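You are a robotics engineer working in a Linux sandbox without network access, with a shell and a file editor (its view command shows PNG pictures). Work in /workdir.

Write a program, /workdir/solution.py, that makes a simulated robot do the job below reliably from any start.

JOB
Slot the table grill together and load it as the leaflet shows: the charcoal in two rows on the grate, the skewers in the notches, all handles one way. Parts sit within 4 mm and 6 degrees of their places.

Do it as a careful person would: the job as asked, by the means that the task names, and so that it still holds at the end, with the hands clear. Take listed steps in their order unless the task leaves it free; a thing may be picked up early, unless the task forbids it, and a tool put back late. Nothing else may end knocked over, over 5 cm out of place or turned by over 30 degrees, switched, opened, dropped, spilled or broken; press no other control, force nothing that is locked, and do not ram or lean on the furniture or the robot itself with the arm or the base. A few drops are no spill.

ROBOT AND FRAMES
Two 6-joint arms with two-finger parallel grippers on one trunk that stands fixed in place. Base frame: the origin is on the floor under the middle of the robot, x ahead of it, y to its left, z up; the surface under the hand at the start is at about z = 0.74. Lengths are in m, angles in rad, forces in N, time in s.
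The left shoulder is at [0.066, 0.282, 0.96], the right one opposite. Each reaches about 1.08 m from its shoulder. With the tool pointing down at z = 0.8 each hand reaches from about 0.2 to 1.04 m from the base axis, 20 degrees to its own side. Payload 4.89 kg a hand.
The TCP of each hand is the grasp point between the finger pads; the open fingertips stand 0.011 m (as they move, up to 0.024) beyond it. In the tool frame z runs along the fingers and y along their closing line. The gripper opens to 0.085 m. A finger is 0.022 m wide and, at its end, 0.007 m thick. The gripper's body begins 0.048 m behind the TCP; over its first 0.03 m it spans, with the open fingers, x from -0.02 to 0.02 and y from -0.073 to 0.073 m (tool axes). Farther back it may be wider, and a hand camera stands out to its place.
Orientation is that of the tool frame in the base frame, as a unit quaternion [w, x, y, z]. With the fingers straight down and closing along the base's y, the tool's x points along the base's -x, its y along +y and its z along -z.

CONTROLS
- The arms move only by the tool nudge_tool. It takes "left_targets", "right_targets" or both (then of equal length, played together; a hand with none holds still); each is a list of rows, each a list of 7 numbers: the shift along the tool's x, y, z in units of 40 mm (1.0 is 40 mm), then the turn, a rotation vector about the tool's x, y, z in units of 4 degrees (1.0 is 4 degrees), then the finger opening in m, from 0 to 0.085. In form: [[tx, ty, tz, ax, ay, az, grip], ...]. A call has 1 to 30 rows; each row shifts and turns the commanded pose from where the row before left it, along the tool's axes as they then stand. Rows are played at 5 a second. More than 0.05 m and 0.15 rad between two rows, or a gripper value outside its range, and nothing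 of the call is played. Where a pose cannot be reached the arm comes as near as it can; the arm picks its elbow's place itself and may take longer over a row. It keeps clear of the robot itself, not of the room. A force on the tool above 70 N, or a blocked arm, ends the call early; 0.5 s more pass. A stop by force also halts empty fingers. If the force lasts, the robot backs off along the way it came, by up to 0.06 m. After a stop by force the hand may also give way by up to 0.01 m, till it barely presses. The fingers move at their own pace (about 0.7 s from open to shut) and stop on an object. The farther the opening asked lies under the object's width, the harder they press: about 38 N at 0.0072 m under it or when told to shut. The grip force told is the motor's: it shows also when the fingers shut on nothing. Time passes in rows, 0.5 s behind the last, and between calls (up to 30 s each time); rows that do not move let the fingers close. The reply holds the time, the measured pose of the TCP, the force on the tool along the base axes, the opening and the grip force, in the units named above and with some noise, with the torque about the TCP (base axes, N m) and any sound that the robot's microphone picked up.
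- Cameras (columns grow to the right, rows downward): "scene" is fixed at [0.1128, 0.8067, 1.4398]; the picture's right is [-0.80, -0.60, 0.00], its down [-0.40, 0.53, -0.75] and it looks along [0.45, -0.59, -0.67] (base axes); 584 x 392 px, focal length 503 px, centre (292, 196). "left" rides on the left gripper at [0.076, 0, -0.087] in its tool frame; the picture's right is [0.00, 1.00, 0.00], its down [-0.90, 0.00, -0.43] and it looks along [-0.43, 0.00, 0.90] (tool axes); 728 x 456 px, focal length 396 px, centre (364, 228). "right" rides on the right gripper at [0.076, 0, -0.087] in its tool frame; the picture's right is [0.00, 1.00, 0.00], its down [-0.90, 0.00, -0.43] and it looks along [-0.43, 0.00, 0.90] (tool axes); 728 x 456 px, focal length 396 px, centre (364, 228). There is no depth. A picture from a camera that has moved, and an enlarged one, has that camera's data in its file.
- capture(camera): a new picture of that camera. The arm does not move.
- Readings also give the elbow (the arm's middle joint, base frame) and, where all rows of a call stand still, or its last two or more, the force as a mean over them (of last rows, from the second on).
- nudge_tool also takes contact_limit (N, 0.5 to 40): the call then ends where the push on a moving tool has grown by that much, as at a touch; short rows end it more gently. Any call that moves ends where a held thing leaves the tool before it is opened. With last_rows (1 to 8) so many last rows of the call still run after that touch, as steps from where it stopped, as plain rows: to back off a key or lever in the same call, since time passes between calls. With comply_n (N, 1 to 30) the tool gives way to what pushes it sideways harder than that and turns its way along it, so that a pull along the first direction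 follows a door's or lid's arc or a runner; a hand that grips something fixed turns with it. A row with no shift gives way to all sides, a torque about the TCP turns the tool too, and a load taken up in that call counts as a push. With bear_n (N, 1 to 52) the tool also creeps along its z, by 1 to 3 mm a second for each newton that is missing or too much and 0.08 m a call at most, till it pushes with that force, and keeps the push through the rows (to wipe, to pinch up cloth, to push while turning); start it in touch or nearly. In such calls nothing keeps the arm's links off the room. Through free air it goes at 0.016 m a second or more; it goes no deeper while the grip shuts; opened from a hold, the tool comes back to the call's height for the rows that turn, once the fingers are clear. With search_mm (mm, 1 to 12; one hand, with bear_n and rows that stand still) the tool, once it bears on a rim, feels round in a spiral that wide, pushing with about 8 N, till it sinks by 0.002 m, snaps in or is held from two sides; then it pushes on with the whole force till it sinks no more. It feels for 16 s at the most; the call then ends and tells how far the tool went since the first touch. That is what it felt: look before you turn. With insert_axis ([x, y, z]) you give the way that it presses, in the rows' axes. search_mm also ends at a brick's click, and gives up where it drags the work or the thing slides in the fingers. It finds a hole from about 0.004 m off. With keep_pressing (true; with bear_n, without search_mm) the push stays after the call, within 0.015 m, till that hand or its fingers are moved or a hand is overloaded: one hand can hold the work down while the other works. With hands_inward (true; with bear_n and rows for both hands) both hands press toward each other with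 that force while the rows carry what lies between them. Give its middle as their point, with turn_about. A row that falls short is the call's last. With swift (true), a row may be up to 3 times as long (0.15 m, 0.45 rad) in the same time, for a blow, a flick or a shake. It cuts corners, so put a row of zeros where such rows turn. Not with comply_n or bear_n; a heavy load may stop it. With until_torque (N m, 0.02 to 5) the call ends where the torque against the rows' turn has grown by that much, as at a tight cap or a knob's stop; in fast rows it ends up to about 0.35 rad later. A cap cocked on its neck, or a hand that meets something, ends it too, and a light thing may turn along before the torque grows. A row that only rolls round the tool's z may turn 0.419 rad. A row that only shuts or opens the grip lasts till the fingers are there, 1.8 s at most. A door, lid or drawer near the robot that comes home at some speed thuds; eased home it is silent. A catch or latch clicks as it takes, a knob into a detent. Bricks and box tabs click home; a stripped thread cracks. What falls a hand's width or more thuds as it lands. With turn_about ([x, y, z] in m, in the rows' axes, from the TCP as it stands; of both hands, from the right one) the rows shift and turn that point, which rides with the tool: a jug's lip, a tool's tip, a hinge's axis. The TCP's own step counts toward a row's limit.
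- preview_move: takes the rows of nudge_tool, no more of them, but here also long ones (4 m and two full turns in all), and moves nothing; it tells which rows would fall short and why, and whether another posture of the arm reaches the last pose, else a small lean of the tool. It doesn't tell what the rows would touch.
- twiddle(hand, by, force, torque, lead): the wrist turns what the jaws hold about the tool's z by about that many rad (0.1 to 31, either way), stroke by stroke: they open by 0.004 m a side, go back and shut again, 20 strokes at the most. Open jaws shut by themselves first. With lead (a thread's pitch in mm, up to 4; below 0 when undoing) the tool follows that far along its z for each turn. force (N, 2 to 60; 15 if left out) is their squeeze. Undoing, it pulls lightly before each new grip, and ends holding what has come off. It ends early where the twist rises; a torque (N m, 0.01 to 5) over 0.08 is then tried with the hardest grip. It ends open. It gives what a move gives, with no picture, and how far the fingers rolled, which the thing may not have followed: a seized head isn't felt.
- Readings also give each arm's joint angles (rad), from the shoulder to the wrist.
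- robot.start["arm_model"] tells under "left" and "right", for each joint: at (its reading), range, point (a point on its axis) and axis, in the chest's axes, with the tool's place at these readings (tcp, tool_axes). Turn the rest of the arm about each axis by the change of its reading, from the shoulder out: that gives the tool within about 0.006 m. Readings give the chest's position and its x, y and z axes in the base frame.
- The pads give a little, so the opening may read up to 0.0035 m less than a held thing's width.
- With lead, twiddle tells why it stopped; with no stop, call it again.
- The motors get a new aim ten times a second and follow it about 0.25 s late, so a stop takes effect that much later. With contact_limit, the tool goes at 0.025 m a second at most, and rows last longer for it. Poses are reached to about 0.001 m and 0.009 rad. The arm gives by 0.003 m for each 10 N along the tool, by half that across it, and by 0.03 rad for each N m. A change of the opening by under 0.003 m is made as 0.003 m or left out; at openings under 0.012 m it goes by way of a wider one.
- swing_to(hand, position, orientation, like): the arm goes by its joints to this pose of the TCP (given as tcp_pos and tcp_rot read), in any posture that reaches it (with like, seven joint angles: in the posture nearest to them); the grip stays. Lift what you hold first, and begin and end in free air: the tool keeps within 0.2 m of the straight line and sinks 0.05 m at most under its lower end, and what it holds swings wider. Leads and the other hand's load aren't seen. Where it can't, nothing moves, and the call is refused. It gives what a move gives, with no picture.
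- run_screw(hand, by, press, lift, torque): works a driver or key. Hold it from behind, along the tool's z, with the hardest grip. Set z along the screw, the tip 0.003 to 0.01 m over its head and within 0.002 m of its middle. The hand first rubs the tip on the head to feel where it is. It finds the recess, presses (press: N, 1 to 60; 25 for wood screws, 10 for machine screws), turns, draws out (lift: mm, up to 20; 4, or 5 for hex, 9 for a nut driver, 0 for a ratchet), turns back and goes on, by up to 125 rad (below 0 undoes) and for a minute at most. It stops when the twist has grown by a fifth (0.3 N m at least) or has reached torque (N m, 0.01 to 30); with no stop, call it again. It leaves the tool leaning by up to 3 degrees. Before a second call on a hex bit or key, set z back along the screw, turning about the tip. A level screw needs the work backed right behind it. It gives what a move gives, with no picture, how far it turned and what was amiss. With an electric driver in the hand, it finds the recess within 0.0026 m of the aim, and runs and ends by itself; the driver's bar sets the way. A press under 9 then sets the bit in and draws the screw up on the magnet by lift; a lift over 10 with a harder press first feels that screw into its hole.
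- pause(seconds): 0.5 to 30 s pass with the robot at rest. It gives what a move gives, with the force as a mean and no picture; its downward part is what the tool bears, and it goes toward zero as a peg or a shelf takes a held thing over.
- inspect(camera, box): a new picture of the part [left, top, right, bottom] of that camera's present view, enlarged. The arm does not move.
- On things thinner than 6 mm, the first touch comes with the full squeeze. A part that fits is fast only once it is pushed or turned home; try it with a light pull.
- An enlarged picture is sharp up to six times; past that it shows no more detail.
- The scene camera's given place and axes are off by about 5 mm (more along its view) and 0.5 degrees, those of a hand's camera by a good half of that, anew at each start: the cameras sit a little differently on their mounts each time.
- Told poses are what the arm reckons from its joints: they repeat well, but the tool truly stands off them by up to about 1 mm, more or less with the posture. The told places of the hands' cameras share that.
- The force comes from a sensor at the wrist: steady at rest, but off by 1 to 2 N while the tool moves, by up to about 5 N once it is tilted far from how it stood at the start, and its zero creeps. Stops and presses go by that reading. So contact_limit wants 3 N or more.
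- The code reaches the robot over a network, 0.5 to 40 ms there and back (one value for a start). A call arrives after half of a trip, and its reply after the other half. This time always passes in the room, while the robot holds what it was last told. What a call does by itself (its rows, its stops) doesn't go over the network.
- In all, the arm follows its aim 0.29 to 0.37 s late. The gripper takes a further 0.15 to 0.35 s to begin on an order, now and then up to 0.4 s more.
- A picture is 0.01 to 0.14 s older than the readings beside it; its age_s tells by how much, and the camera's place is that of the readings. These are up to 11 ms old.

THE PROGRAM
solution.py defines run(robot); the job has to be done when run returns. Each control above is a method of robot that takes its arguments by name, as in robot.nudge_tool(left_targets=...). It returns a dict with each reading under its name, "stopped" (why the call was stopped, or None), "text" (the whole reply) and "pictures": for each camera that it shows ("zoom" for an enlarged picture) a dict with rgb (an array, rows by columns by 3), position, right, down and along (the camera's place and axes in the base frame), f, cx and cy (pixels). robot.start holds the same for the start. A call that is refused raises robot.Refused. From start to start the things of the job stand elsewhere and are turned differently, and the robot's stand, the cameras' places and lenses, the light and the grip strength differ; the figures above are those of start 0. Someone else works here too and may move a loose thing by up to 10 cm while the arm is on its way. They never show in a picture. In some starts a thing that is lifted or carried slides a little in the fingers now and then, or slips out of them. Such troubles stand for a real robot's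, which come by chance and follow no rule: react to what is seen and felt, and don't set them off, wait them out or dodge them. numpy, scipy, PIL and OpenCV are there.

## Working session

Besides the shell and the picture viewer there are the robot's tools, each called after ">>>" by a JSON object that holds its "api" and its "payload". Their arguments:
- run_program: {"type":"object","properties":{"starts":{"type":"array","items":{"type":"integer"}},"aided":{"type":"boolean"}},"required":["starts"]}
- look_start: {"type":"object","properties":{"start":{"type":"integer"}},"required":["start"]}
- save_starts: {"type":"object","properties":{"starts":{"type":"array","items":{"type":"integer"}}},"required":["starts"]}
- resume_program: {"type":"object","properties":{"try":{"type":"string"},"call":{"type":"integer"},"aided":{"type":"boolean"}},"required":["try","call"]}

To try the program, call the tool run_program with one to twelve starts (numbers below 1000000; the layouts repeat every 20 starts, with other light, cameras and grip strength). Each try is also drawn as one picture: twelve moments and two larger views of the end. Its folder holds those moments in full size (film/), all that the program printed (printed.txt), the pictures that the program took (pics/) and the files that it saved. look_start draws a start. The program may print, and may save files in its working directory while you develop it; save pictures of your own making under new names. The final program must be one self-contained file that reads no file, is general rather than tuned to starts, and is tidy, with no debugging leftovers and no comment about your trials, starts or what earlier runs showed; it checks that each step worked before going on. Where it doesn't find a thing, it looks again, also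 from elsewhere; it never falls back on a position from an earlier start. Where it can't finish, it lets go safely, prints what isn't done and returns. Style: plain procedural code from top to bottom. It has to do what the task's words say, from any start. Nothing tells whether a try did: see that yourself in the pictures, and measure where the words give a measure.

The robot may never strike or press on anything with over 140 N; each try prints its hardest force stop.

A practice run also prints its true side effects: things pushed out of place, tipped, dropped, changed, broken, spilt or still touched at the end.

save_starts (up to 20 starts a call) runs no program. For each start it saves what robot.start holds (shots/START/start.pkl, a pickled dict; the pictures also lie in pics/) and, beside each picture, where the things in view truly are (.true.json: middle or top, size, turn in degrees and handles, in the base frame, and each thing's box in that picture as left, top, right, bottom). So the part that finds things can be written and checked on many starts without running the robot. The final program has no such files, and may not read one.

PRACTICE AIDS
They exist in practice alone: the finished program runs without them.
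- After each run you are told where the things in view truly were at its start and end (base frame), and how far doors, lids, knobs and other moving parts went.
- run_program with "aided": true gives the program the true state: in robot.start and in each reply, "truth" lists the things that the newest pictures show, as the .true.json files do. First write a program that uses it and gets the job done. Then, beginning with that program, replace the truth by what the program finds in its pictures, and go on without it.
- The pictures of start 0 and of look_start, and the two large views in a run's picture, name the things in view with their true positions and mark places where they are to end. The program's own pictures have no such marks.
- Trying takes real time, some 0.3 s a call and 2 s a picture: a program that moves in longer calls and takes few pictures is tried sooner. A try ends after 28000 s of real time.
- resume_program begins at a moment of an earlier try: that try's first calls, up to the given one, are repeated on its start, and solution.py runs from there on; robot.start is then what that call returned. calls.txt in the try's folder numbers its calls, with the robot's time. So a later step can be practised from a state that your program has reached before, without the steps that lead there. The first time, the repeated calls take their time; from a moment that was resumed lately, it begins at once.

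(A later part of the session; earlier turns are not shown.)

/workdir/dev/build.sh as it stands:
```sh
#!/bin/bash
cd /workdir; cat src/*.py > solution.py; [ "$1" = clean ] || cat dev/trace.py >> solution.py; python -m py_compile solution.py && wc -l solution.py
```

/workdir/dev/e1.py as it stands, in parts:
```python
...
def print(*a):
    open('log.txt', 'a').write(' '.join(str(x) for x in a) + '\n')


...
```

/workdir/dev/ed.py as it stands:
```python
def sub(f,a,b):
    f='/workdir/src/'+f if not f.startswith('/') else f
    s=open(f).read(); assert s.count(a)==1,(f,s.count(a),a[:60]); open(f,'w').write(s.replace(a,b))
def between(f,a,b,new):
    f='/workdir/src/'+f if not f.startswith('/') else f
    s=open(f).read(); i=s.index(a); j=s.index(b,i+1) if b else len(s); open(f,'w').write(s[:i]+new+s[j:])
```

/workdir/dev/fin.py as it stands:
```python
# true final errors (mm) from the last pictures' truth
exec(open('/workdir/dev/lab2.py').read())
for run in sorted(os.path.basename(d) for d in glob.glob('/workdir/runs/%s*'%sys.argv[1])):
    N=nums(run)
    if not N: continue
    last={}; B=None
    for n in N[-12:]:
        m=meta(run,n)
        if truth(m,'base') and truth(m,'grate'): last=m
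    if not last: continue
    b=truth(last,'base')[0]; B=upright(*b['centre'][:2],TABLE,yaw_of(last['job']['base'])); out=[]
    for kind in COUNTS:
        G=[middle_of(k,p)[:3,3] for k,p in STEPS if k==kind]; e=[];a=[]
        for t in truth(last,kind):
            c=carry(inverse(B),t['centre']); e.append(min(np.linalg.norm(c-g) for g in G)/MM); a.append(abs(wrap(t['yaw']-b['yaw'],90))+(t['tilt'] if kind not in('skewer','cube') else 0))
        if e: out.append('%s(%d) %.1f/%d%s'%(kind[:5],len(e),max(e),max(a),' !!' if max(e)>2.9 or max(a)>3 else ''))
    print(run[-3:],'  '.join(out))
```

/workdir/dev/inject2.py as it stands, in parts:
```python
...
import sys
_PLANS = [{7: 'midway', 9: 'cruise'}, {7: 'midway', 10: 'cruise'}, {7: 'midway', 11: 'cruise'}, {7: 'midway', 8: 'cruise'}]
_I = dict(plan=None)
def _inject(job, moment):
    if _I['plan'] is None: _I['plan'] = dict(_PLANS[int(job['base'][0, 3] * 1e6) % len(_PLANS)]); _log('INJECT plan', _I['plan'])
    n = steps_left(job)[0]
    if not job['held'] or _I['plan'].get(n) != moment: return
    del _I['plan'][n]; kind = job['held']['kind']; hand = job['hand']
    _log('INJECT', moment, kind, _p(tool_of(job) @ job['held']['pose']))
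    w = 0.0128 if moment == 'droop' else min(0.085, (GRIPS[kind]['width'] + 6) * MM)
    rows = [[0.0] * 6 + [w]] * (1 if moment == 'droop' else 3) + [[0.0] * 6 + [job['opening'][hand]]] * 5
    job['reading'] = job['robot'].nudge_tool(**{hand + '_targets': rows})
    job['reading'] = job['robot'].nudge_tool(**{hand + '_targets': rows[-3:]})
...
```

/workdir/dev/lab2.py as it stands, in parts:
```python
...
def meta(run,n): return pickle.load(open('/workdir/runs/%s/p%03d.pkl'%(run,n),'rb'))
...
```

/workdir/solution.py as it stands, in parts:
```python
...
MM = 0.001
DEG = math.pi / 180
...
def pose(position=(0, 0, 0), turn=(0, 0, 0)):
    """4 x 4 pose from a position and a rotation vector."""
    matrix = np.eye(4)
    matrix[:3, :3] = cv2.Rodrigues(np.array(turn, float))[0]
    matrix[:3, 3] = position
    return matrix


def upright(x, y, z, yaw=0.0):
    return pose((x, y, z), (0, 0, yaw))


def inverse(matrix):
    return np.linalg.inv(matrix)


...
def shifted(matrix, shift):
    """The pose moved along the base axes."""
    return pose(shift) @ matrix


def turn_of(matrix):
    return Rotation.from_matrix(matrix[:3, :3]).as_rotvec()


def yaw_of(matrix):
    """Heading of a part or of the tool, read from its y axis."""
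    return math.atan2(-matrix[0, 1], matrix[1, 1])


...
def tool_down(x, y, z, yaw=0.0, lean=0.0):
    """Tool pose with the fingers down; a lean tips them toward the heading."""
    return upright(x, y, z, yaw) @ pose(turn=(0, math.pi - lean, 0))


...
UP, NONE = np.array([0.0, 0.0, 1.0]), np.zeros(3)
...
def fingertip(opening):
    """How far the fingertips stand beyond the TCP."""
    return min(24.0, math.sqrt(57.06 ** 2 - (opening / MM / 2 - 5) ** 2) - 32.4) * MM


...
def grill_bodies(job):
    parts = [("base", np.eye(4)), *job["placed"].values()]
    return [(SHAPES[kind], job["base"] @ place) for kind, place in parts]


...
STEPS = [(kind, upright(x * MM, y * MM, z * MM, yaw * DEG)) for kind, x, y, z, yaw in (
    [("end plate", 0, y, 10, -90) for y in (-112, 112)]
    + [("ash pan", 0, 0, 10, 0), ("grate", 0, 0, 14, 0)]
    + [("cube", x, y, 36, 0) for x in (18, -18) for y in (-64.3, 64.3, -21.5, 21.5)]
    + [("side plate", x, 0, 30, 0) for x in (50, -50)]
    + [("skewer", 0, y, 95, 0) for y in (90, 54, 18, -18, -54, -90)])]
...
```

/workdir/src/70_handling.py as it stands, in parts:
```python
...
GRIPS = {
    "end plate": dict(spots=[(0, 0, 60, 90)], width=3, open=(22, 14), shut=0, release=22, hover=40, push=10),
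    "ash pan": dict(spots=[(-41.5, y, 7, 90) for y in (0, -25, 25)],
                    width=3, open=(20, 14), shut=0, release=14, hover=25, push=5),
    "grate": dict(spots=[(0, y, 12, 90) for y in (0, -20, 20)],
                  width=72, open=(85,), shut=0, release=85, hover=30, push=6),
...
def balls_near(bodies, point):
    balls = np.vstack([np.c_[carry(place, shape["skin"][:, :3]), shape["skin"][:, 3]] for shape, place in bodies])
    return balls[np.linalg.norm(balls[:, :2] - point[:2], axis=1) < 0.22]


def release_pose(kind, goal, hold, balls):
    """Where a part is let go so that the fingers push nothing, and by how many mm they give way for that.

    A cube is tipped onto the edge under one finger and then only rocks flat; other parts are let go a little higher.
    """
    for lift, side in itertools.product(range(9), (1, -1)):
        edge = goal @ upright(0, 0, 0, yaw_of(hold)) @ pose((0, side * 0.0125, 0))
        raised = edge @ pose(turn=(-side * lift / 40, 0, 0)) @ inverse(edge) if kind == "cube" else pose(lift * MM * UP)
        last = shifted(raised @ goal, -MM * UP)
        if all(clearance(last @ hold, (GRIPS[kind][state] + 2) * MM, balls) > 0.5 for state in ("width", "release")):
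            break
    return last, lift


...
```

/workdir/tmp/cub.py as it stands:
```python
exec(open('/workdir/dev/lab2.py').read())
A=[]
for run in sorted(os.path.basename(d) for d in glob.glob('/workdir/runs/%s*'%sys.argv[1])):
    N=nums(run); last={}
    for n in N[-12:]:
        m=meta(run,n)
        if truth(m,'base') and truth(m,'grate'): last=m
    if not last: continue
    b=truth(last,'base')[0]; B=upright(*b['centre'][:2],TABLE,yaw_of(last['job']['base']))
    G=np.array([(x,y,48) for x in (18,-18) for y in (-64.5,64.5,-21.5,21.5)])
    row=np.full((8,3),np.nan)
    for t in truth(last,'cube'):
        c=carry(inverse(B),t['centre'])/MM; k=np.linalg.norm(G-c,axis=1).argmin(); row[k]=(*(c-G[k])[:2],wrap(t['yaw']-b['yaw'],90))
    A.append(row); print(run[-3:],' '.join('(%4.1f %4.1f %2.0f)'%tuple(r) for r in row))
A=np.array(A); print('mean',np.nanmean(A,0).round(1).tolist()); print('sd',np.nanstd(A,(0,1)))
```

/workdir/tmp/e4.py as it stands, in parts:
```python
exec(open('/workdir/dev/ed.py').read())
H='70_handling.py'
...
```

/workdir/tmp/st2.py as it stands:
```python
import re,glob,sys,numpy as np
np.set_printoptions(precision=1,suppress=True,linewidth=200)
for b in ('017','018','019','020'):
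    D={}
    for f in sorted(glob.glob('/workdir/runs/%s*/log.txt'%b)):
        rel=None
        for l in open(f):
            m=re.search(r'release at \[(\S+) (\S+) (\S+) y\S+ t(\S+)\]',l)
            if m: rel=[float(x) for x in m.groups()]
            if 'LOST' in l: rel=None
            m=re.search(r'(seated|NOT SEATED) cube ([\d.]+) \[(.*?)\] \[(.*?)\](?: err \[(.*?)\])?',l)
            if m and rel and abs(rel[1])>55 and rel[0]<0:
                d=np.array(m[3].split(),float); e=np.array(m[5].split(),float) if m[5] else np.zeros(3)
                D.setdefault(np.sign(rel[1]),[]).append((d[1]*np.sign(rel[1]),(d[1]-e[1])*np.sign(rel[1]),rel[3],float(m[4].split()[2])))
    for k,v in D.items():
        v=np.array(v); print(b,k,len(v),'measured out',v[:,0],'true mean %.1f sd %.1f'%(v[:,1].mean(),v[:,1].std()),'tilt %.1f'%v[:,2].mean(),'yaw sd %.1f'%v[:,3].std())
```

View /workdir/tmp/v.png

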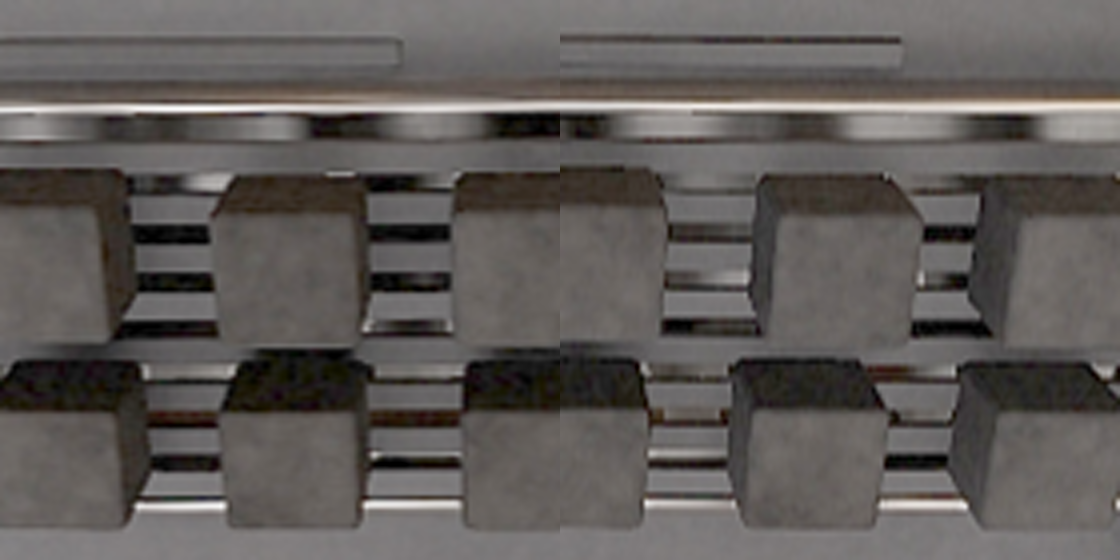

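```bash
cd /workdir && python tmp/cub.py 018; python dev/fin.py 018; grep -h "release at \[-18 -\?6" runs/018*/log.txt | cut -c1-80 | head -24; grep -n "def release_height" -A12 snap/018/70_handling.py; grep -n "release_height" snap/018/70_handling.py
```

```text
200 (-0.4 -0.5  0) ( 0.4 -0.4  0) (-1.1 -0.4  0) (-0.9 -0.4  0) ( 0.6  0.3  0) ( 0.3 -0.5 -1) (-0.1  1.4  0) ( 0.1  0.5  0)
202 (-0.1  0.5 -1) ( 0.1  0.5  0) (-1.0  0.5  0) (-2.0  0.5  0) (-0.1 -0.5  0) (-0.9 -0.5  0) (-1.0 -0.5  0) ( 0.0  0.5  0)
204 (-0.1 -0.3  0) ( 0.1 -0.2  1) ( 0.3 -0.3  0) (-0.3 -0.3  0) (-0.1 -0.8  0) (-0.9 -0.8  0) ( 0.3 -0.7  0) (-0.3 -0.7  0)
205 (-0.3 -0.2 -1) ( 0.3 -0.1  0) ( 0.2 -0.2  0) (-1.2 -0.1  0) ( 0.6 -0.9  0) ( 0.3 -0.8  0) (-0.8 -0.8  0) (-0.2  0.2  0)
207 (-0.4  0.3  1) ( 0.6  0.5  1) ( 0.2 -1.3  1) (-0.7 -0.0  0) ( 0.3  0.6  0) ( 0.4 -0.3  1) (-0.3 -0.1  0) ( 0.1 -0.7  0)
208 (-0.8  0.5  0) (-0.2 -0.5  0) (-1.9 -0.5  0) (-0.1  0.6  0) (-2.8  0.4  0) (-0.2  0.4  1) (-0.9  0.4  1) (-0.1 -0.6  0)
210 (-1.0 -0.5 -1) ( 0.0 -0.5  0) (-1.0 -0.5  0) ( 0.0  1.5  0) ( 1.0  1.5  0) ( 0.0  0.5  0) (-1.0 -0.5 -2) ( 0.0 -0.5 -1)
212 ( 0.6 -0.3  0) ( 0.4 -0.3  1) (-0.8 -0.3  0) ( 0.8 -0.3  0) ( 0.6 -0.7  0) ( 2.4 -1.6  0) ( 1.2 -0.7  0) (-0.2 -0.7  0)
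213 ( 0.1  0.1 -1) ( 0.1 -0.2  0) ( 0.4  0.4 -1) (-0.3  0.5  0) (-0.2  1.2  0) ( 0.9  0.0  0) (-0.8  0.3  0) ( 0.5  0.7 -1)
216 (-0.4  0.7  0) ( 1.4 -0.3  0) (-0.8  0.7  0) (-0.2  0.7  1) ( 0.6  0.3  0) ( 1.4  0.3  0) ( 0.2 -0.7 -1) (-0.2 -0.7  0)
218 ( 0.3  0.6  0) ( 0.7  0.6  0) (-0.9  0.6  0) (-0.1  0.6  0) (-1.7  1.4  0) ( 0.7 -0.6  0) (-0.9  0.4  0) ( 0.9  0.4  0)
219 ( 0.7  0.2  0) ( 0.4 -0.7  0) ( 0.8  1.3 -1) ( 1.1  1.3  0) ( 2.6  0.8 -2) ( 1.3  0.9 -1) ( 0.8  0.8 -1) ( 0.1  0.8 -1)
mean [[-0.2, 0.1, -0.2], [0.4, -0.1, 0.2], [-0.5, -0.0, -0.1], [-0.3, 0.4, 0.1], [0.1, 0.3, -0.2], [0.5, -0.2, 0.0], [-0.3, -0.0, -0.2], [0.1, -0.1, -0.2]]
sd [0.8 0.6 0.6]
200 end p(2) 1.0/0  ash p(1) 1.4/0  grate(1) 1.0/0  cube(8) 1.5/1  side (2) 0.8/0  skewe(1) 1.4/0
202 end p(2) 0.6/0  ash p(1) 1.0/0  grate(1) 0.0/0  cube(8) 2.1/1  side (2) 0.5/0  skewe(1) 1.1/0
204 end p(2) 0.7/0  ash p(1) 1.0/0  grate(1) 1.4/0  cube(8) 1.1/1  side (2) 0.8/0  skewe(1) 3.2/0 !!
205 end p(2) 1.1/0  ash p(1) 1.0/0  grate(1) 1.0/0  cube(8) 1.4/1  side (2) 1.4/0  skewe(1) 1.1/0
207 end p(2) 0.9/0  ash p(1) 0.0/1  grate(1) 0.0/0  cube(8) 1.4/1  side (2) 0.8/1  skewe(1) 1.2/0
208 end p(2) 1.8/1  ash p(1) 1.4/0  grate(1) 2.0/0  cube(8) 2.9/1  side (2) 1.0/0  skewe(1) 1.3/1
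210 end p(2) 1.1/0  ash p(1) 0.0/0  grate(1) 0.0/0  cube(8) 1.7/2  side (2) 1.5/0  skewe(1) 1.0/0
212 end p(2) 1.1/0  ash p(1) 1.0/0  grate(1) 1.0/0  cube(8) 2.9/1  side (2) 1.2/0  skewe(1) 1.2/0
213 end p(2) 1.1/1  ash p(1) 1.4/0  grate(1) 1.0/0  cube(8) 1.1/1  side (2) 1.0/1  skewe(1) 0.9/1
216 end p(2) 0.5/0  ash p(1) 0.0/1  grate(1) 0.0/1  cube(8) 1.6/1  side (2) 1.2/1  skewe(1) 0.3/0
218 end p(2) 0.7/0  ash p(1) 1.0/0  grate(1) 0.0/1  cube(8) 2.1/0  side (2) 0.9/1  skewe(1) 1.0/1
219 end p(2) 1.1/0  ash p(1) 2.0/1  grate(1) 1.0/0  cube(8) 2.7/2  side (2) 1.1/1  skewe(1) 0.7/0
 410 p069     release at [-18 -65 39.0 y0.1 t0.5] [-0.4  0.5  0.7]
 446 p074     release at [-18 64 38.8 y-0.1 t0.2] [-0.5  0.4  0.4]
 428 p071     release at [-18 -65 38.5 y0.2 t0.3] [ 0.3 -0.1  1. ]
 423 p072     release at [-18 -64 38.9 y-0.1 t0.1] [0.  0.4 1.2]
 404 p069     release at [-18 -65 39.2 y0.1 t0.1] [ 0.7 -0.3  0.7]
 438 p074     release at [-18 65 39.4 y-0.2 t0.2] [ 0.1 -0.2  1.4]
 449 p071     release at [-18 -64 39.1 y-0.0 t0.1] [-0.3 -0.6  1.3]
 486 p076     release at [-18 64 38.9 y0.1 t0.2] [0.1 0.  1.1]
 465 p076     release at [-18 65 38.0 y0.1 t0.2] [ 0.3 -1.2 -0.2]
 436 p069     release at [-18 -64 38.4 y-0.1 t0.1] [-1.1 -0.1  0.3]
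 407 p069     release at [-18 -64 39.4 y0.4 t0.1] [ 0.1  0.3 -0.1]
 445 p074     release at [-18 63 40.1 y-0.1 t0.3] [-0.6  0.4  0. ]
 460 p074     release at [-18 64 39.4 y-0.1 t0.0] [-0.1  0.9  0.2]
 431 p071     release at [-18 -65 39.4 y-0.0 t0.2] [0.  0.3 0.4]
 468 p076     release at [-18 64 38.7 y-0.0 t0.3] [-0.3  0.6  0.8]
 409 p069     release at [-18 -64 39.0 y-0.2 t0.3] [-0.6 -1.   0.2]
 451 p074     release at [-18 64 38.6 y0.1 t0.3] [-0.3  0.7  0.6]
 454 p088     release at [-18 -64 39.4 y-0.2 t0.2] [-0.3  0.4  0.1]
 490 p093     release at [-18 65 39.4 y-0.1 t0.2] [-0.4  0.4  0.1]
36:def release_height(kind, tool, balls):
37-    """How far over its place a part has to be let go, so that the fingers push nothing; tool is their pose there."""
38-    for height in np.arange(-1, 8) * MM:
39-        if all(clearance(shifted(tool, (0, 0, height)), GRIPS[kind][state] * MM, balls) > 0.5
40-               for state in ("width", "release")):
41-            break
42-    return height
43-
44-
45-def choose_hold(job, part, place):
46-    """The cheapest way to hold the part both where it is and where it goes: cost, hand, pose, hold, opening."""
47-    kind, grip, goal = part["kind"], GRIPS[part["kind"]], job["base"] @ place
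48-    here, there = balls_near(bodies_besides(job, part), part["pose"][:3, 3]), balls_near(grill_bodies(job), goal[:3, 3])
36:def release_height(kind, tool, balls):
57:            least += 1.5 * (release_height(kind, drop, there) / MM + 1)
225:        end = release_height(kind, goal @ inverse(held["pose"]), balls_near(grill_bodies(job), goal[:3, 3]))
```

```bash
cd /workdir && python - <<'E'
exec(open('dev/ed.py').read())
between('70_handling.py','def release_pose','        if all(clearance','''def release_pose(kind, goal, hold, balls):
    """Where a part is let go so that the fingers push nothing, and by how many mm they are raised for that.

    A cube is tipped for half of that height, so that its lower edge stays close over the grate.
    """
    tipping = 0.5 if kind == "cube" else 0.0
    for lift, side in itertools.product(range(9), (1, -1)):
        edge = goal @ upright(0, 0, 0, yaw_of(hold)) @ pose((0, side * 0.0125, 0))
        tipped = edge @ pose(turn=(-side * tipping * lift / 40, 0, 0)) @ inverse(edge) @ goal
        last = shifted(tipped, ((1 - tipping) * lift - 1) * MM * UP)
''')
s=open('/workdir/dev/inject.py').read()
i=s.index('_PLANS ='); j=s.index('_I =')
s=s[:i]+"_PLANS = [{14: 'top', 16: 'top', 18: 'top'}, {15: 'top', 17: 'top', 19: 'top'}]\n"+s[j:]
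s=s.replace("rows = [[0.0] * 6 + [w]] * (1 if moment == 'droop' else 3) +","rows = [[0.0] * 6 + [0.0128]] * (n % 3 + 1) + [[0.0] * 6 + [w]] * 3 +")
open('/workdir/dev/inject2.py','w').write(s)
E
sed -n 34,50p src/70_handling.py
cat > tmp/a7.py <<'E'
exec(open('/workdir/dev/lab2.py').read())
m=meta('020_start270',75); job=m['job']
for n in (3,8,9):
    job['placed']={k:STEPS[k] for k in range(n)}; kind,place=STEPS[n]; goal=job['base']@place
    x,y,z,yaw=GRIPS[kind]['spots'][1 if kind=='cube' else 0]
    hold=tool_down(x*MM,y*MM,z*MM,yaw*DEG)@pose((0,0,-fingertip(GRIPS[kind]['width']*MM)))
    last,lift=release_pose(kind,goal,hold,balls_near(grill_bodies(job),goal[:3,3])); d=inverse(goal)@last
    print(n,kind,lift,d[:3,3]/MM,turn_of(d)/DEG)
E
python tmp/a7.py; dev/build.sh && cat dev/inject2.py >> solution.py && python -m py_compile solution.py
```

```text
def release_pose(kind, goal, hold, balls):
    """Where a part is let go so that the fingers push nothing, and by how many mm they are raised for that.

    A cube is tipped for half of that height, so that its lower edge stays close over the grate.
    """
    tipping = 0.5 if kind == "cube" else 0.0
    for lift, side in itertools.product(range(9), (1, -1)):
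        edge = goal @ upright(0, 0, 0, yaw_of(hold)) @ pose((0, side * 0.0125, 0))
        tipped = edge @ pose(turn=(-side * tipping * lift / 40, 0, 0)) @ inverse(edge) @ goal
        last = shifted(tipped, ((1 - tipping) * lift - 1) * MM * UP)
        if all(clearance(last @ hold, (GRIPS[kind][state] + 2) * MM, balls) > 0.5 for state in ("width", "release")):
            break
    return last, lift


3 grate 5 [0. 0. 4.] [0. 0. 0.]
8 cube 4 [0.  0.  1.6] [-2.9 -0.  -0. ]
9 cube 4 [-0.  -0.   1.6] [ 2.9  0.  -0. ]
1375 solution.py
```

>>> {"api": "run_program", "payload": {"starts": [262,281,284,287,290,293,296,299], "aided": true}}

```text
start 262: the program ran to its end; ended at 909 s after 518 calls; force stops 0; side effects: none; picture: runs/021_start262/film.png
truly, at the start (base frame, m): grill base middle [0.659, 0.13, 0.753], turned -90.0 degrees; green end plate middle [0.698, 0.435, 0.794], turned -90.0 degrees; notched side plate middle [0.766, 0.435, 0.789], turned -90.0 degrees; green end plate middle [0.664, 0.435, 0.794], turned -90.0 degrees; notched side plate middle [0.732, 0.435, 0.789], turned -90.0 degrees; ash pan middle [0.597, 0.435, 0.758], turned -90.0 degrees; fire grate middle [0.494, 0.435, 0.771], turned -90.0 degrees; charcoal cube middle [0.559, 0.265, 0.752], turned 94.0 degrees; charcoal cube middle [0.474, 0.158, 0.756], turned -88.0 degrees; charcoal cube middle [0.474, 0.102, 0.756], turned -92.0 degrees; charcoal cube middle [0.427, -0.016, 0.752], turned 94.0 degrees; charcoal cube middle [0.771, 0.091, 0.752], turned -21.0 degrees; charcoal cube middle [0.524, 0.158, 0.756], turned -93.0 degrees; charcoal cube middle [0.524, 0.102, 0.756], turned -86.0 degrees; charcoal cube middle [0.425, 0.242, 0.752], turned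 1.0 degrees; beef skewer middle [0.619, -0.07, 0.76], turned -89.0 degrees
truly, at the end (base frame, m): grill base middle [0.659, 0.13, 0.753], turned -90.0 degrees; green end plate middle [0.659, 0.242, 0.792], turned 0.0 degrees; notched side plate middle [0.709, 0.13, 0.807], turned -90.0 degrees; green end plate middle [0.659, 0.018, 0.792], turned 0.0 degrees; notched side plate middle [0.609, 0.13, 0.807], turned -90.0 degrees; ash pan middle [0.659, 0.129, 0.76], turned 90.0 degrees; fire grate middle [0.659, 0.13, 0.777], turned 90.0 degrees; charcoal cube middle [0.641, 0.15, 0.788], turned 90.0 degrees; charcoal cube middle [0.677, 0.109, 0.788], turned -90.0 degrees; charcoal cube middle [0.677, 0.066, 0.788], turned 0.0 degrees; charcoal cube middle [0.642, 0.066, 0.788], turned 90.0 degrees; charcoal cube middle [0.641, 0.108, 0.788], turned 0.0 degrees; charcoal cube middle [0.677, 0.152, 0.788], turned -90.0 degrees; charcoal cube middle [0.677, 0.194, 0.788], turned 0.0 degrees; charcoal cube middle [0.642, 0.192, 0.788], turned 0.0 degrees; beef skewer middle [0.634, 0.22, 0.835], turned -90.0 degrees

start 281: the program ran to its end; ended at 953 s after 514 calls; force stops 0; side effects: none; picture: runs/021_start281/film.png
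truly, at the start (base frame, m): grill base middle [0.609, -0.013, 0.753], turned -92.0 degrees; green end plate middle [0.648, 0.285, 0.794], turned -90.0 degrees; notched side plate middle [0.716, 0.285, 0.789], turned -90.0 degrees; green end plate middle [0.614, 0.285, 0.794], turned -90.0 degrees; notched side plate middle [0.682, 0.285, 0.789], turned -90.0 degrees; ash pan middle [0.547, 0.285, 0.758], turned -90.0 degrees; fire grate middle [0.444, 0.285, 0.771], turned -90.0 degrees; charcoal cube middle [0.373, -0.024, 0.752], turned -37.0 degrees; charcoal cube middle [0.424, 0.008, 0.756], turned -88.0 degrees; charcoal cube middle [0.424, -0.048, 0.756], turned -92.0 degrees; charcoal cube middle [0.389, -0.232, 0.752], turned 149.0 degrees; charcoal cube middle [0.422, 0.08, 0.756], turned -163.0 degrees; charcoal cube middle [0.474, 0.008, 0.756], turned -93.0 degrees; charcoal cube middle [0.474, -0.048, 0.756], turned -86.0 degrees; charcoal cube middle [0.474, -0.104, 0.756], turned -90.0 degrees; beef skewer middle [0.566, -0.215, 0.76], turned -90.0 degrees
truly, at the end (base frame, m): grill base middle [0.609, -0.013, 0.753], turned -92.0 degrees; green end plate middle [0.605, -0.125, 0.792], turned -2.0 degrees; notched side plate middle [0.659, -0.015, 0.807], turned 88.0 degrees; green end plate middle [0.612, 0.099, 0.792], turned -2.0 degrees; notched side plate middle [0.559, -0.011, 0.807], turned 88.0 degrees; ash pan middle [0.609, -0.013, 0.76], turned 88.0 degrees; fire grate middle [0.609, -0.012, 0.777], turned 88.0 degrees; charcoal cube middle [0.591, -0.034, 0.788], turned -2.0 degrees; charcoal cube middle [0.626, -0.035, 0.788], turned -92.0 degrees; charcoal cube middle [0.629, 0.05, 0.788], turned -2.0 degrees; charcoal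 cube middle [0.592, 0.009, 0.788], turned 178.0 degrees; charcoal cube middle [0.59, -0.076, 0.788], turned 178.0 degrees; charcoal cube middle [0.627, 0.009, 0.788], turned -92.0 degrees; charcoal cube middle [0.625, -0.078, 0.788], turned -3.0 degrees; charcoal cube middle [0.593, 0.052, 0.788], turned -92.0 degrees; beef skewer middle [0.587, 0.078, 0.835], turned -92.0 degrees

start 284: the program ran to its end; ended at 963 s after 522 calls; force stops 0; side effects: none; picture: runs/021_start284/film.png
truly, at the start (base frame, m): grill base middle [0.603, -0.029, 0.753], turned -91.0 degrees; green end plate middle [0.643, 0.285, 0.794], turned -88.0 degrees; notched side plate middle [0.711, 0.287, 0.789], turned -88.0 degrees; green end plate middle [0.609, 0.284, 0.794], turned -88.0 degrees; notched side plate middle [0.677, 0.286, 0.789], turned -88.0 degrees; ash pan middle [0.542, 0.281, 0.758], turned -88.0 degrees; fire grate middle [0.439, 0.278, 0.771], turned -88.0 degrees; charcoal cube middle [0.735, 0.021, 0.752], turned 140.0 degrees; charcoal cube middle [0.42, 0.013, 0.756], turned -90.0 degrees; charcoal cube middle [0.418, -0.043, 0.756], turned -94.0 degrees; charcoal cube middle [0.456, -0.158, 0.752], turned 100.0 degrees; charcoal cube middle [0.473, 0.067, 0.756], turned -91.0 degrees; charcoal cube middle [0.47, 0.011, 0.756], turned -95.0 degrees; charcoal cube middle [0.468, -0.045, 0.756], turned -88.0 degrees; charcoal cube middle [0.383, -0.296, 0.752], turned -68.0 degrees; beef skewer middle [0.566, -0.215, 0.76], turned -90.0 degrees
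truly, at the end (base frame, m): grill base middle [0.603, -0.029, 0.753], turned -91.0 degrees; green end plate middle [0.604, 0.083, 0.792], turned -1.0 degrees; notched side plate middle [0.653, -0.03, 0.807], turned 89.0 degrees; green end plate middle [0.601, -0.141, 0.792], turned -1.0 degrees; notched side plate middle [0.553, -0.028, 0.807], turned 89.0 degrees; ash pan middle [0.602, -0.029, 0.76], turned 89.0 degrees; fire grate middle [0.603, -0.029, 0.777], turned 90.0 degrees; charcoal cube middle [0.585, -0.008, 0.788], turned 179.0 degrees; charcoal cube middle [0.621, 0.035, 0.788], turned -1.0 degrees; charcoal cube middle [0.62, -0.007, 0.788], turned -91.0 degrees; charcoal cube middle [0.586, 0.034, 0.788], turned 89.0 degrees; charcoal cube middle [0.619, -0.094, 0.788], turned -2.0 degrees; charcoal cube middle [0.62, -0.051, 0.788], turned -91.0 degrees; charcoal cube middle [0.583, -0.092, 0.788], turned -90.0 degrees; charcoal cube middle [0.585, -0.051, 0.788], turned -91.0 degrees; beef skewer middle [0.579, 0.061, 0.835], turned -91.0 degrees

start 287: the program ran to its end; ended at 985 s after 521 calls; force stops 0; side effects: none; picture: runs/021_start287/film.png
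truly, at the start (base frame, m): grill base middle [0.722, -0.021, 0.753], turned -98.0 degrees; green end plate middle [0.748, 0.285, 0.794], turned -90.0 degrees; notched side plate middle [0.816, 0.285, 0.789], turned -90.0 degrees; green end plate middle [0.714, 0.285, 0.794], turned -90.0 degrees; notched side plate middle [0.782, 0.285, 0.789], turned -90.0 degrees; ash pan middle [0.647, 0.285, 0.758], turned -90.0 degrees; fire grate middle [0.544, 0.285, 0.771], turned -90.0 degrees; charcoal cube middle [0.488, -0.259, 0.752], turned -71.0 degrees; charcoal cube middle [0.524, 0.008, 0.756], turned -88.0 degrees; charcoal cube middle [0.524, -0.048, 0.756], turned -92.0 degrees; charcoal cube middle [0.571, 0.076, 0.756], turned 84.0 degrees; charcoal cube middle [0.567, -0.09, 0.756], turned 115.0 degrees; charcoal cube middle [0.574, 0.008, 0.756], turned -93.0 degrees; charcoal cube middle [0.574, -0.048, 0.756], turned -86.0 degrees; charcoal cube middle [0.478, -0.019, 0.752], turned 161.0 degrees; beef skewer middle [0.666, -0.215, 0.76], turned -90.0 degrees
truly, at the end (base frame, m): grill base middle [0.722, -0.021, 0.753], turned -98.0 degrees; green end plate middle [0.737, 0.09, 0.792], turned -7.0 degrees; notched side plate middle [0.672, -0.015, 0.807], turned 83.0 degrees; green end plate middle [0.708, -0.132, 0.792], turned -8.0 degrees; notched side plate middle [0.772, -0.027, 0.807], turned 83.0 degrees; ash pan middle [0.722, -0.022, 0.76], turned 82.0 degrees; fire grate middle [0.722, -0.021, 0.777], turned 82.0 degrees; charcoal cube middle [0.706, 0.003, 0.788], turned -97.0 degrees; charcoal cube middle [0.749, 0.039, 0.788], turned -7.0 degrees; charcoal cube middle [0.731, -0.088, 0.788], turned -7.0 degrees; charcoal cube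 middle [0.696, -0.081, 0.788], turned 83.0 degrees; charcoal cube middle [0.713, 0.045, 0.788], turned 173.0 degrees; charcoal cube middle [0.737, -0.045, 0.788], turned -98.0 degrees; charcoal cube middle [0.701, -0.04, 0.788], turned -98.0 degrees; charcoal cube middle [0.742, -0.002, 0.788], turned 173.0 degrees; beef skewer middle [0.709, 0.072, 0.835], turned -97.0 degrees

start 290: the program ran to its end; ended at 917 s after 509 calls; force stops 0; side effects: none; picture: runs/021_start290/film.png
truly, at the start (base frame, m): grill base middle [0.659, -0.02, 0.753], turned -90.0 degrees; green end plate middle [0.698, 0.285, 0.794], turned -90.0 degrees; notched side plate middle [0.766, 0.285, 0.789], turned -90.0 degrees; green end plate middle [0.664, 0.285, 0.794], turned -90.0 degrees; notched side plate middle [0.732, 0.285, 0.789], turned -90.0 degrees; ash pan middle [0.597, 0.285, 0.758], turned -90.0 degrees; fire grate middle [0.494, 0.285, 0.771], turned -90.0 degrees; charcoal cube middle [0.419, -0.155, 0.752], turned -106.0 degrees; charcoal cube middle [0.469, 0.002, 0.756], turned -76.0 degrees; charcoal cube middle [0.48, -0.052, 0.756], turned -80.0 degrees; charcoal cube middle [0.442, -0.26, 0.752], turned -72.0 degrees; charcoal cube middle [0.556, 0.112, 0.752], turned 161.0 degrees; charcoal cube middle [0.518, 0.013, 0.756], turned -81.0 degrees; charcoal cube middle [0.529, -0.042, 0.756], turned -74.0 degrees; charcoal cube middle [0.773, 0.071, 0.752], turned -158.0 degrees; beef skewer middle [0.624, -0.218, 0.76], turned -88.0 degrees
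truly, at the end (base frame, m): grill base middle [0.659, -0.02, 0.753], turned -90.0 degrees; green end plate middle [0.659, 0.092, 0.792], turned 180.0 degrees; notched side plate middle [0.709, -0.02, 0.807], turned -90.0 degrees; green end plate middle [0.658, -0.132, 0.792], turned 180.0 degrees; notched side plate middle [0.609, -0.02, 0.807], turned -90.0 degrees; ash pan middle [0.659, -0.019, 0.76], turned 90.0 degrees; fire grate middle [0.659, -0.02, 0.777], turned -90.0 degrees; charcoal cube middle [0.676, 0.003, 0.788], turned -90.0 degrees; charcoal cube middle [0.676, 0.045, 0.788], turned 0.0 degrees; charcoal cube middle [0.676, -0.084, 0.788], turned 0.0 degrees; charcoal cube middle [0.641, -0.04, 0.788], turned -90.0 degrees; charcoal cube middle [0.64, 0.002, 0.788], turned 180.0 degrees; charcoal cube middle [0.676, -0.041, 0.788], turned -90.0 degrees; charcoal cube middle [0.641, 0.045, 0.788], turned -90.0 degrees; charcoal cube middle [0.641, -0.083, 0.788], turned 180.0 degrees; beef skewer middle [0.634, 0.07, 0.835], turned -90.0 degrees

start 293: the program ran to its end; ended at 911 s after 509 calls; force stops 0; side effects: none; picture: runs/021_start293/film.png
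truly, at the start (base frame, m): grill base middle [0.672, -0.017, 0.753], turned -96.0 degrees; green end plate middle [0.691, 0.291, 0.794], turned -95.0 degrees; notched side plate middle [0.759, 0.286, 0.789], turned -95.0 degrees; green end plate middle [0.657, 0.294, 0.794], turned -95.0 degrees; notched side plate middle [0.725, 0.289, 0.789], turned -95.0 degrees; ash pan middle [0.59, 0.299, 0.758], turned -95.0 degrees; fire grate middle [0.491, 0.381, 0.767], turned 91.0 degrees; charcoal cube middle [0.474, 0.064, 0.756], turned -95.0 degrees; charcoal cube middle [0.474, 0.008, 0.756], turned -88.0 degrees; charcoal cube middle [0.474, -0.048, 0.756], turned -92.0 degrees; charcoal cube middle [0.422, -0.08, 0.752], turned 54.0 degrees; charcoal cube middle [0.424, 0.056, 0.752], turned -128.0 degrees; charcoal cube middle [0.524, 0.008, 0.756], turned -93.0 degrees; charcoal cube middle [0.524, -0.048, 0.756], turned -86.0 degrees; charcoal cube middle [0.525, -0.088, 0.756], turned -86.0 degrees; beef skewer middle [0.636, -0.219, 0.76], turned -94.0 degrees
truly, at the end (base frame, m): grill base middle [0.672, -0.017, 0.753], turned -96.0 degrees; green end plate middle [0.659, -0.129, 0.792], turned 173.0 degrees; notched side plate middle [0.722, -0.024, 0.807], turned -97.0 degrees; green end plate middle [0.685, 0.094, 0.792], turned 173.0 degrees; notched side plate middle [0.622, -0.012, 0.807], turned -97.0 degrees; ash pan middle [0.672, -0.018, 0.76], turned 83.0 degrees; fire grate middle [0.672, -0.018, 0.777], turned -97.0 degrees; charcoal cube middle [0.691, 0.002, 0.788], turned -97.0 degrees; charcoal cube middle [0.697, 0.043, 0.788], turned -7.0 degrees; charcoal cube middle [0.683, -0.083, 0.788], turned -7.0 degrees; charcoal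 cube middle [0.657, 0.007, 0.788], turned 83.0 degrees; charcoal cube middle [0.652, -0.036, 0.788], turned -96.0 degrees; charcoal cube middle [0.687, -0.041, 0.788], turned -97.0 degrees; charcoal cube middle [0.661, 0.048, 0.788], turned -97.0 degrees; charcoal cube middle [0.648, -0.078, 0.788], turned -6.0 degrees; beef skewer middle [0.65, 0.003, 0.835], turned -96.0 degrees

start 296: the program ran to its end; ended at 1057 s after 585 calls; force stops 0; side effects: none; picture: runs/021_start296/film.png
truly, at the start (base frame, m): grill base middle [0.606, -0.029, 0.753], turned -91.0 degrees; green end plate middle [0.648, 0.285, 0.794], turned -90.0 degrees; notched side plate middle [0.716, 0.285, 0.789], turned -90.0 degrees; green end plate middle [0.614, 0.285, 0.794], turned -90.0 degrees; notched side plate middle [0.682, 0.285, 0.789], turned -90.0 degrees; ash pan middle [0.547, 0.285, 0.758], turned -90.0 degrees; fire grate middle [0.444, 0.285, 0.771], turned -90.0 degrees; charcoal cube middle [0.424, 0.064, 0.756], turned -95.0 degrees; charcoal cube middle [0.424, 0.008, 0.756], turned -88.0 degrees; charcoal cube middle [0.424, -0.048, 0.756], turned -92.0 degrees; charcoal cube middle [0.377, -0.061, 0.752], turned -17.0 degrees; charcoal cube middle [0.783, 0.203, 0.752], turned -12.0 degrees; charcoal cube middle [0.474, 0.008, 0.756], turned -93.0 degrees; charcoal cube middle [0.474, -0.048, 0.756], turned -86.0 degrees; charcoal cube middle [0.73, -0.015, 0.752], turned -119.0 degrees; beef skewer middle [0.545, -0.217, 0.76], turned -90.0 degrees
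truly, at the end (base frame, m): grill base middle [0.607, -0.029, 0.753], turned -91.0 degrees; green end plate middle [0.608, 0.084, 0.792], turned 179.0 degrees; notched side plate middle [0.557, -0.028, 0.807], turned -91.0 degrees; green end plate middle [0.605, -0.141, 0.792], turned 179.0 degrees; notched side plate middle [0.657, -0.029, 0.807], turned -91.0 degrees; ash pan middle [0.607, -0.027, 0.76], turned 89.0 degrees; fire grate middle [0.607, -0.029, 0.777], turned -91.0 degrees; charcoal cube middle [0.624, -0.007, 0.788], turned -91.0 degrees; charcoal cube middle [0.624, -0.094, 0.788], turned -1.0 degrees; charcoal cube middle [0.587, -0.092, 0.788], turned -92.0 degrees; charcoal cube middle [0.589, -0.006, 0.788], turned -1.0 degrees; charcoal cube middle [0.626, 0.036, 0.788], turned 90.0 degrees; charcoal cube middle [0.623, -0.051, 0.788], turned -91.0 degrees; charcoal cube middle [0.589, 0.036, 0.788], turned -91.0 degrees; charcoal cube middle [0.588, -0.049, 0.788], turned -91.0 degrees; beef skewer middle [0.584, 0.062, 0.835], turned -91.0 degrees

start 299: the program ran to its end; ended at 940 s after 519 calls; force stops 0; side effects: none; picture: runs/021_start299/film.png
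truly, at the start (base frame, m): grill base middle [0.751, 0.087, 0.753], turned -92.0 degrees; green end plate middle [0.798, 0.385, 0.794], turned -90.0 degrees; notched side plate middle [0.866, 0.385, 0.789], turned -90.0 degrees; green end plate middle [0.764, 0.385, 0.794], turned -90.0 degrees; notched side plate middle [0.832, 0.385, 0.789], turned -90.0 degrees; ash pan middle [0.697, 0.385, 0.758], turned -90.0 degrees; fire grate middle [0.596, 0.408, 0.771], turned -93.0 degrees; charcoal cube middle [0.525, 0.213, 0.752], turned 47.0 degrees; charcoal cube middle [0.574, 0.108, 0.756], turned -88.0 degrees; charcoal cube middle [0.574, 0.052, 0.756], turned -92.0 degrees; charcoal cube middle [0.635, -0.005, 0.756], turned 113.0 degrees; charcoal cube middle [0.569, -0.018, 0.756], turned 7.0 degrees; charcoal cube middle [0.624, 0.108, 0.756], turned -93.0 degrees; charcoal cube middle [0.624, 0.052, 0.756], turned -86.0 degrees; charcoal cube middle [0.874, 0.145, 0.752], turned 168.0 degrees; beef skewer middle [0.72, -0.101, 0.76], turned -89.0 degrees
truly, at the end (base frame, m): grill base middle [0.751, 0.087, 0.753], turned -92.0 degrees; green end plate middle [0.756, 0.199, 0.792], turned -3.0 degrees; notched side plate middle [0.702, 0.089, 0.807], turned -92.0 degrees; green end plate middle [0.747, -0.025, 0.792], turned -2.0 degrees; notched side plate middle [0.801, 0.085, 0.807], turned -92.0 degrees; ash pan middle [0.75, 0.087, 0.76], turned -92.0 degrees; fire grate middle [0.751, 0.087, 0.777], turned -93.0 degrees; charcoal cube middle [0.732, 0.067, 0.788], turned 88.0 degrees; charcoal cube middle [0.731, 0.024, 0.788], turned -93.0 degrees; charcoal cube middle [0.768, 0.065, 0.788], turned -93.0 degrees; charcoal cube middle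 [0.734, 0.11, 0.788], turned 88.0 degrees; charcoal cube middle [0.772, 0.151, 0.788], turned 88.0 degrees; charcoal cube middle [0.766, 0.022, 0.788], turned -3.0 degrees; charcoal cube middle [0.77, 0.108, 0.788], turned -92.0 degrees; charcoal cube middle [0.736, 0.152, 0.788], turned 177.0 degrees; beef skewer middle [0.728, 0.106, 0.835], turned -92.0 degrees
```

```bash
cd /workdir && python dev/fin.py 021; python tmp/cub.py 021 | tail -2; sed -i "s/('017','018','019','020')/('021',)/" tmp/st2.py; python tmp/st2.py; for d in runs/021*; do echo == $d; grep -vE "INJECT plan" $d/log.txt | grep -E -A0 "NOT SEATED|AUDIT|SEARCH|MISSING|BACK|TRAVEL|CRASH|FAILED" | grep -v "pick FAILED .*open 24 w 2[34]" | cut -c1-150; grep -E "look.*skewer" $d/log.txt | awk '{t=$NF; if ($0 ~ /t([4-9]|[1-9][0-9])\.[0-9]\]/) print}' | cut -c1-110; done
```

```text
262 end p(2) 0.5/0  ash p(1) 1.0/0  grate(1) 0.0/0  cube(8) 2.6/0  side (2) 0.5/0  skewe(1) 0.9/0
281 end p(2) 0.9/0  ash p(1) 0.0/0  grate(1) 1.0/0  cube(8) 1.4/1  side (2) 0.6/0  skewe(1) 1.1/0
284 end p(2) 1.1/0  ash p(1) 1.0/0  grate(1) 0.0/1  cube(8) 1.9/1  side (2) 0.7/0  skewe(1) 0.9/0
287 end p(2) 1.0/1  ash p(1) 1.0/0  grate(1) 0.0/0  cube(8) 1.9/1  side (2) 0.7/1  skewe(1) 0.9/1
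290 end p(2) 1.2/0  ash p(1) 1.0/0  grate(1) 0.0/0  cube(8) 1.8/0  side (2) 0.5/0  skewe(1) 0.9/0
293 end p(2) 1.2/1  ash p(1) 1.0/1  grate(1) 1.0/1  cube(8) 2.0/1  side (2) 1.7/1  skewe(1) 0.5/0
296 end p(2) 1.4/0  ash p(1) 2.0/0  grate(1) 0.0/0  cube(8) 1.7/1  side (2) 1.0/0  skewe(1) 0.8/0
299 end p(2) 1.0/1  ash p(1) 1.0/0  grate(1) 0.0/1  cube(8) 1.0/1  side (2) 1.1/0  skewe(1) 0.3/0
mean [[-0.4, -0.0, -0.4], [0.1, -0.5, 0.1], [-0.6, -0.1, -0.2], [-0.7, 0.5, 0.0], [0.1, 1.1, 0.0], [0.2, -0.6, -0.1], [-0.0, 0.3, 0.0], [-0.2, 0.2, 0.0]]
sd [0.7 0.9 0.6]
021 -1.0 8 measured out [-0.5 -0.9 -0.8 -1.6 -0.9 -1.6 -1.4 -0.4] true mean -0.8 sd 0.6 tilt 2.9 yaw sd 0.5
021 1.0 8 measured out [-1.9 -0.4 -1.5 -1.8  0.1 -0.8  0.  -1.1] true mean -0.9 sd 0.8 tilt 2.8 yaw sd 0.5
== runs/021_start262
 557 p093   pick FAILED left cost 3.1 [732 435 825.6 y89.9 t0.3] hold [-0 -0 74.0 y90.0 t0.0] open 22 w 22.0 
--
--
--
== runs/021_start281
--
--
 909 p142   look right skewer MISSING [508 -534 756.0 y10.7 t0.0]
== runs/021_start284
--
--
--
== runs/021_start287
 286 p048   pick FAILED left cost 4.5 [524 -48 780.5 y-1.9 t0.0] hold [-0 -0 37.0 y90.0 t0.0] open 40 w 39.9 
 292 p049   look left cube MISSING [524 -48 742.0 y-91.5 t0.0]
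--
--
--
== runs/021_start290
--
--
== runs/021_start293
--
--
== runs/021_start296
 184 p036 NOT SEATED end plate 0.72 [-0.6 -2.8 -1.6] [ 1.2 -0.2  0. ] err [ 1.3 -0.8 -2.1] ty0.0 tt3
--
 188 p038   pick FAILED left cost 0.1 [608 83 832.5 y-3.6 t0.4] hold [-0 -0 84.0 y90.0 t0.0] open 22 w 22.1 
--
 193 p040   pick FAILED left cost 0.1 [608 83 832.5 y-3.7 t0.5] hold [-0 -0 84.0 y90.0 t0.0] open 22 w 22.4 
--
 197 p042   pick FAILED left cost 0.1 [608 83 832.4 y-3.9 t0.7] hold [-0 -0 84.0 y90.0 t0.0] open 22 w 21.6 
--
 316 p059   pick FAILED left cost 4.6 [475 8 778.4 y-3.3 t0.0] hold [-0 -0 37.0 y90.0 t0.0] open 40 w 40.3 
--
 555 p097   SEARCH cube 0 []
--
 594 p113   SEARCH cube 1 [('[378 -60 742.0 y-16.2 t0.0]', 0.91)]
--
--
--
== runs/021_start299
 152 p034   SEARCH end plate 0 [('[798 385 751.4 y0.0 t0.3]', 0.85)]
--
 269 p051   pick FAILED left cost 4.6 [574 108 779.4 y1.7 t0.0] hold [-0 -0 37.0 y90.0 t0.0] open 40 w 40.2 
 275 p052   look left cube MISSING [574 108 742.4 y-88.3 t0.0]
--
--
--
```

```bash
cd /workdir && sed -n '1,/ash pan 0/p' runs/021_start296/log.txt | cut -c1-170 | tail -32; echo; grep -B3 -A3 "p093   pick FAILED" runs/021_start262/log.txt | cut -c1-150; echo; sed -n '1,/SEARCH/p' runs/021_start299/log.txt | cut -c1-220
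```

```text
  65 p021 calibrate right True [-0.8  2.1 -4.2] [607 -28 740.0 y-0.9 t0.0] err [0.9 0.7 0. ] ty0.1 tt0
  89 p026 calibrate left True [ 1.7 -4.9  3.8] [607 -28 740.0 y-0.9 t0.0] err [1.1 0.7 0. ] ty0.1 tt0
  89 p026 leads {'end plate': [0.8, 0.79], 'ash pan': [0.78], 'grate': [0.67], 'cube': [0.95, 0.94, 0.94, 0.94, 0.93, 0.93, 0.89, 0.89], 'side plate': [0.77, 0.71], 'skew
 113 p027   look left end plate 0.79 [616 286 750.4 y-0.1 t0.4] err [ 1.3  0.5 -1.1] ty-0.1 tt0
 125 p028 INJECT plan {14: 'top', 16: 'top', 18: 'top'}
 127 p028   pick ok left cost 1.6 [615 285 834.4 y89.9 t0.4] hold [-0 -0 84.0 y90.0 t0.0] open 22 w 2.8 err [0.8 0.3 0.8] ty-0.4 tt0
 132 p029     hold [-0.1  0.   0. ] [-0.  -0.2  0. ] err [0.4 0.2 0.5] ty-0.1 tt0
 140 p029     release at [-1 -112 10.4 y-89.9 t0.1] [2.1 0.5 1.9]
 147 p031 seated end plate 0.68 [-1.1  0.1 -0.4] [-0.1 -0.  -0.1] err [ 0.3  0.8 -0.9] ty-0.1 tt0
 150 p032   look left end plate 0.81 [649 286 750.5 y-0.1 t0.5] err [ 1.   0.5 -1. ] ty-0.1 tt0
 165 p033   pick ok left cost 1.6 [649 285 834.5 y89.9 t0.5] hold [-0 -0 84.0 y90.0 t0.0] open 22 w 2.8 err [ 0.7  0.6 -0.1] ty-0.4 tt0
 169 p034     hold [ 0.1 -0.   0.2] [ 0.  -0.1  0. ] err [ 1.   0.2 -0.5] ty0.4 tt0
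 177 p034     release at [-0 112 9.9 y-90.0 t0.2] [ 3.1 -1.5 -0.9]
 184 p036 NOT SEATED end plate 0.72 [-0.6 -2.8 -1.6] [ 1.2 -0.2  0. ] err [ 1.3 -0.8 -2.1] ty0.0 tt3
 186 p037   look left end plate 0.61 [609 82 748.5 y-93.6 t0.4] err [ 1.4  0.8 -2. ] ty-2.6 tt3
 188 p038   pick FAILED left cost 0.1 [608 83 832.5 y-3.6 t0.4] hold [-0 -0 84.0 y90.0 t0.0] open 22 w 22.1 
 191 p039   look left end plate 0.60 [609 82 748.5 y-93.7 t0.5] err [ 1.5  0.6 -2. ] ty-2.7 tt3
 193 p040   pick FAILED left cost 0.1 [608 83 832.5 y-3.7 t0.5] hold [-0 -0 84.0 y90.0 t0.0] open 22 w 22.4 
 195 p041   look left end plate 0.58 [608 82 748.4 y-93.9 t0.7] err [ 1.4  0.6 -2.1] ty-2.9 tt3
 197 p042   pick FAILED left cost 0.1 [608 83 832.4 y-3.9 t0.7] hold [-0 -0 84.0 y90.0 t0.0] open 22 w 21.6 
 200 p043   look left end plate 0.63 [608 82 748.2 y-93.6 t0.6] err [ 1.7  0.4 -2.3] ty-2.6 tt3
 212 p044   pick ok left cost 0.1 [609 83 832.2 y-3.6 t0.6] hold [-0 -0 84.0 y90.0 t0.0] open 22 w 2.8 err [ 2.1  1.4 -2.3] ty-2.1 tt3
 214 p045     hold [1.6 0.  0.6] [ 0.  -0.9 -0. ] err [ 1.2  0.3 -2.7] ty-0.1 tt1
 221 p045     release at [-1 112 9.5 y-90.1 t0.1] [ 2.7 -0.3 -1.3]
 229 p047 seated end plate 0.80 [-1.   0.3 -0.1] [ 0.7 -0.3  0. ] err [ 1.3  1.1 -0.6] ty-0.1 tt0
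 232 p048   look left ash pan 0.88 [548 286 746.7 y-0.1 t0.4] err [ 1.4  0.7 -1.3] ty-0.1 tt0

 542 p092   look left side plate 0.85 [732 435 751.6 y-0.1 t0.3] err [ 0.1 -0.2  0.1] ty-0.1 tt0
 553 p093       stop: row 3 (left hand): the held thing left the tool;  [732.3 434.4 865.9] [ 0.6 -0.2 -0.3] lim None
 555 p093   LOST side plate [733 434 791.8 y0.2 t0.3] from [732 435 751.8 y0.2 t0.3] w 0.0
 557 p093   pick FAILED left cost 3.1 [732 435 825.6 y89.9 t0.3] hold [-0 -0 74.0 y90.0 t0.0] open 22 w 22.0 
 562 p094   look left side plate 0.83 [732 435 751.5 y-0.0 t2.8] err [-0.  0. -1.] ty-0.0 tt3
 576 p095   pick ok left cost 3.1 [736 435 825.4 y90.0 t2.8] hold [-0 -0 74.0 y90.0 t0.0] open 22 w 2.8 err [-0.5  0.1 -0.8] ty-0.2 tt3
 579 p096     hold [ 0.3 -0.   0.1] [ 0.  0. -0.] err [-0.1 -0.4  0.1] ty0.0 tt0

  65 p021 calibrate right True [-0.8 -0.8 -1.9] [751 87 740.0 y-2.2 t0.0] err [0.  0.3 0. ] ty-0.2 tt0
  90 p026 calibrate left True [-1.3 -0.   0.5] [752 87 740.0 y-2.3 t0.0] err [0.6 0.3 0. ] ty-0.3 tt0
  90 p026 leads {'end plate': [0.83], 'ash pan': [0.92], 'grate': [0.72], 'cube': [0.97, 0.94, 0.93, 0.92, 0.92, 0.92, 0.91, 0.9], 'side plate': [0.82, 0.64], 'skewer': [0.87, 0.87, 0.86, 0.86, 0.83, 0.76]}
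 111 p027   look left end plate 0.82 [765 385 750.5 y0.1 t0.3] err [ 0.7 -0.  -1. ] ty0.1 tt0
 123 p028 INJECT plan {14: 'top', 16: 'top', 18: 'top'}
 125 p028   pick ok left cost 1.6 [765 385 834.5 y-89.9 t0.3] hold [-0 -0 84.0 y90.0 t0.0] open 22 w 2.7 err [0.3 0.3 0.4] ty-0.2 tt0
 130 p029     hold [-0.1  0.   0.2] [-0. -0.  0.] err [ 0.4  0.5 -0.6] ty-0.5 tt0
 137 p029     release at [-1 -112 10.6 y-90.1 t0.2] [1.2 1.1 1.1]
 144 p031 seated end plate 0.80 [-1.3  0.3  0.5] [-0.1  0.1 -0.3] err [-0.2  0.6  0. ] ty-0.5 tt0
 152 p034   SEARCH end plate 0 [('[798 385 751.4 y0.0 t0.3]', 0.85)]
```

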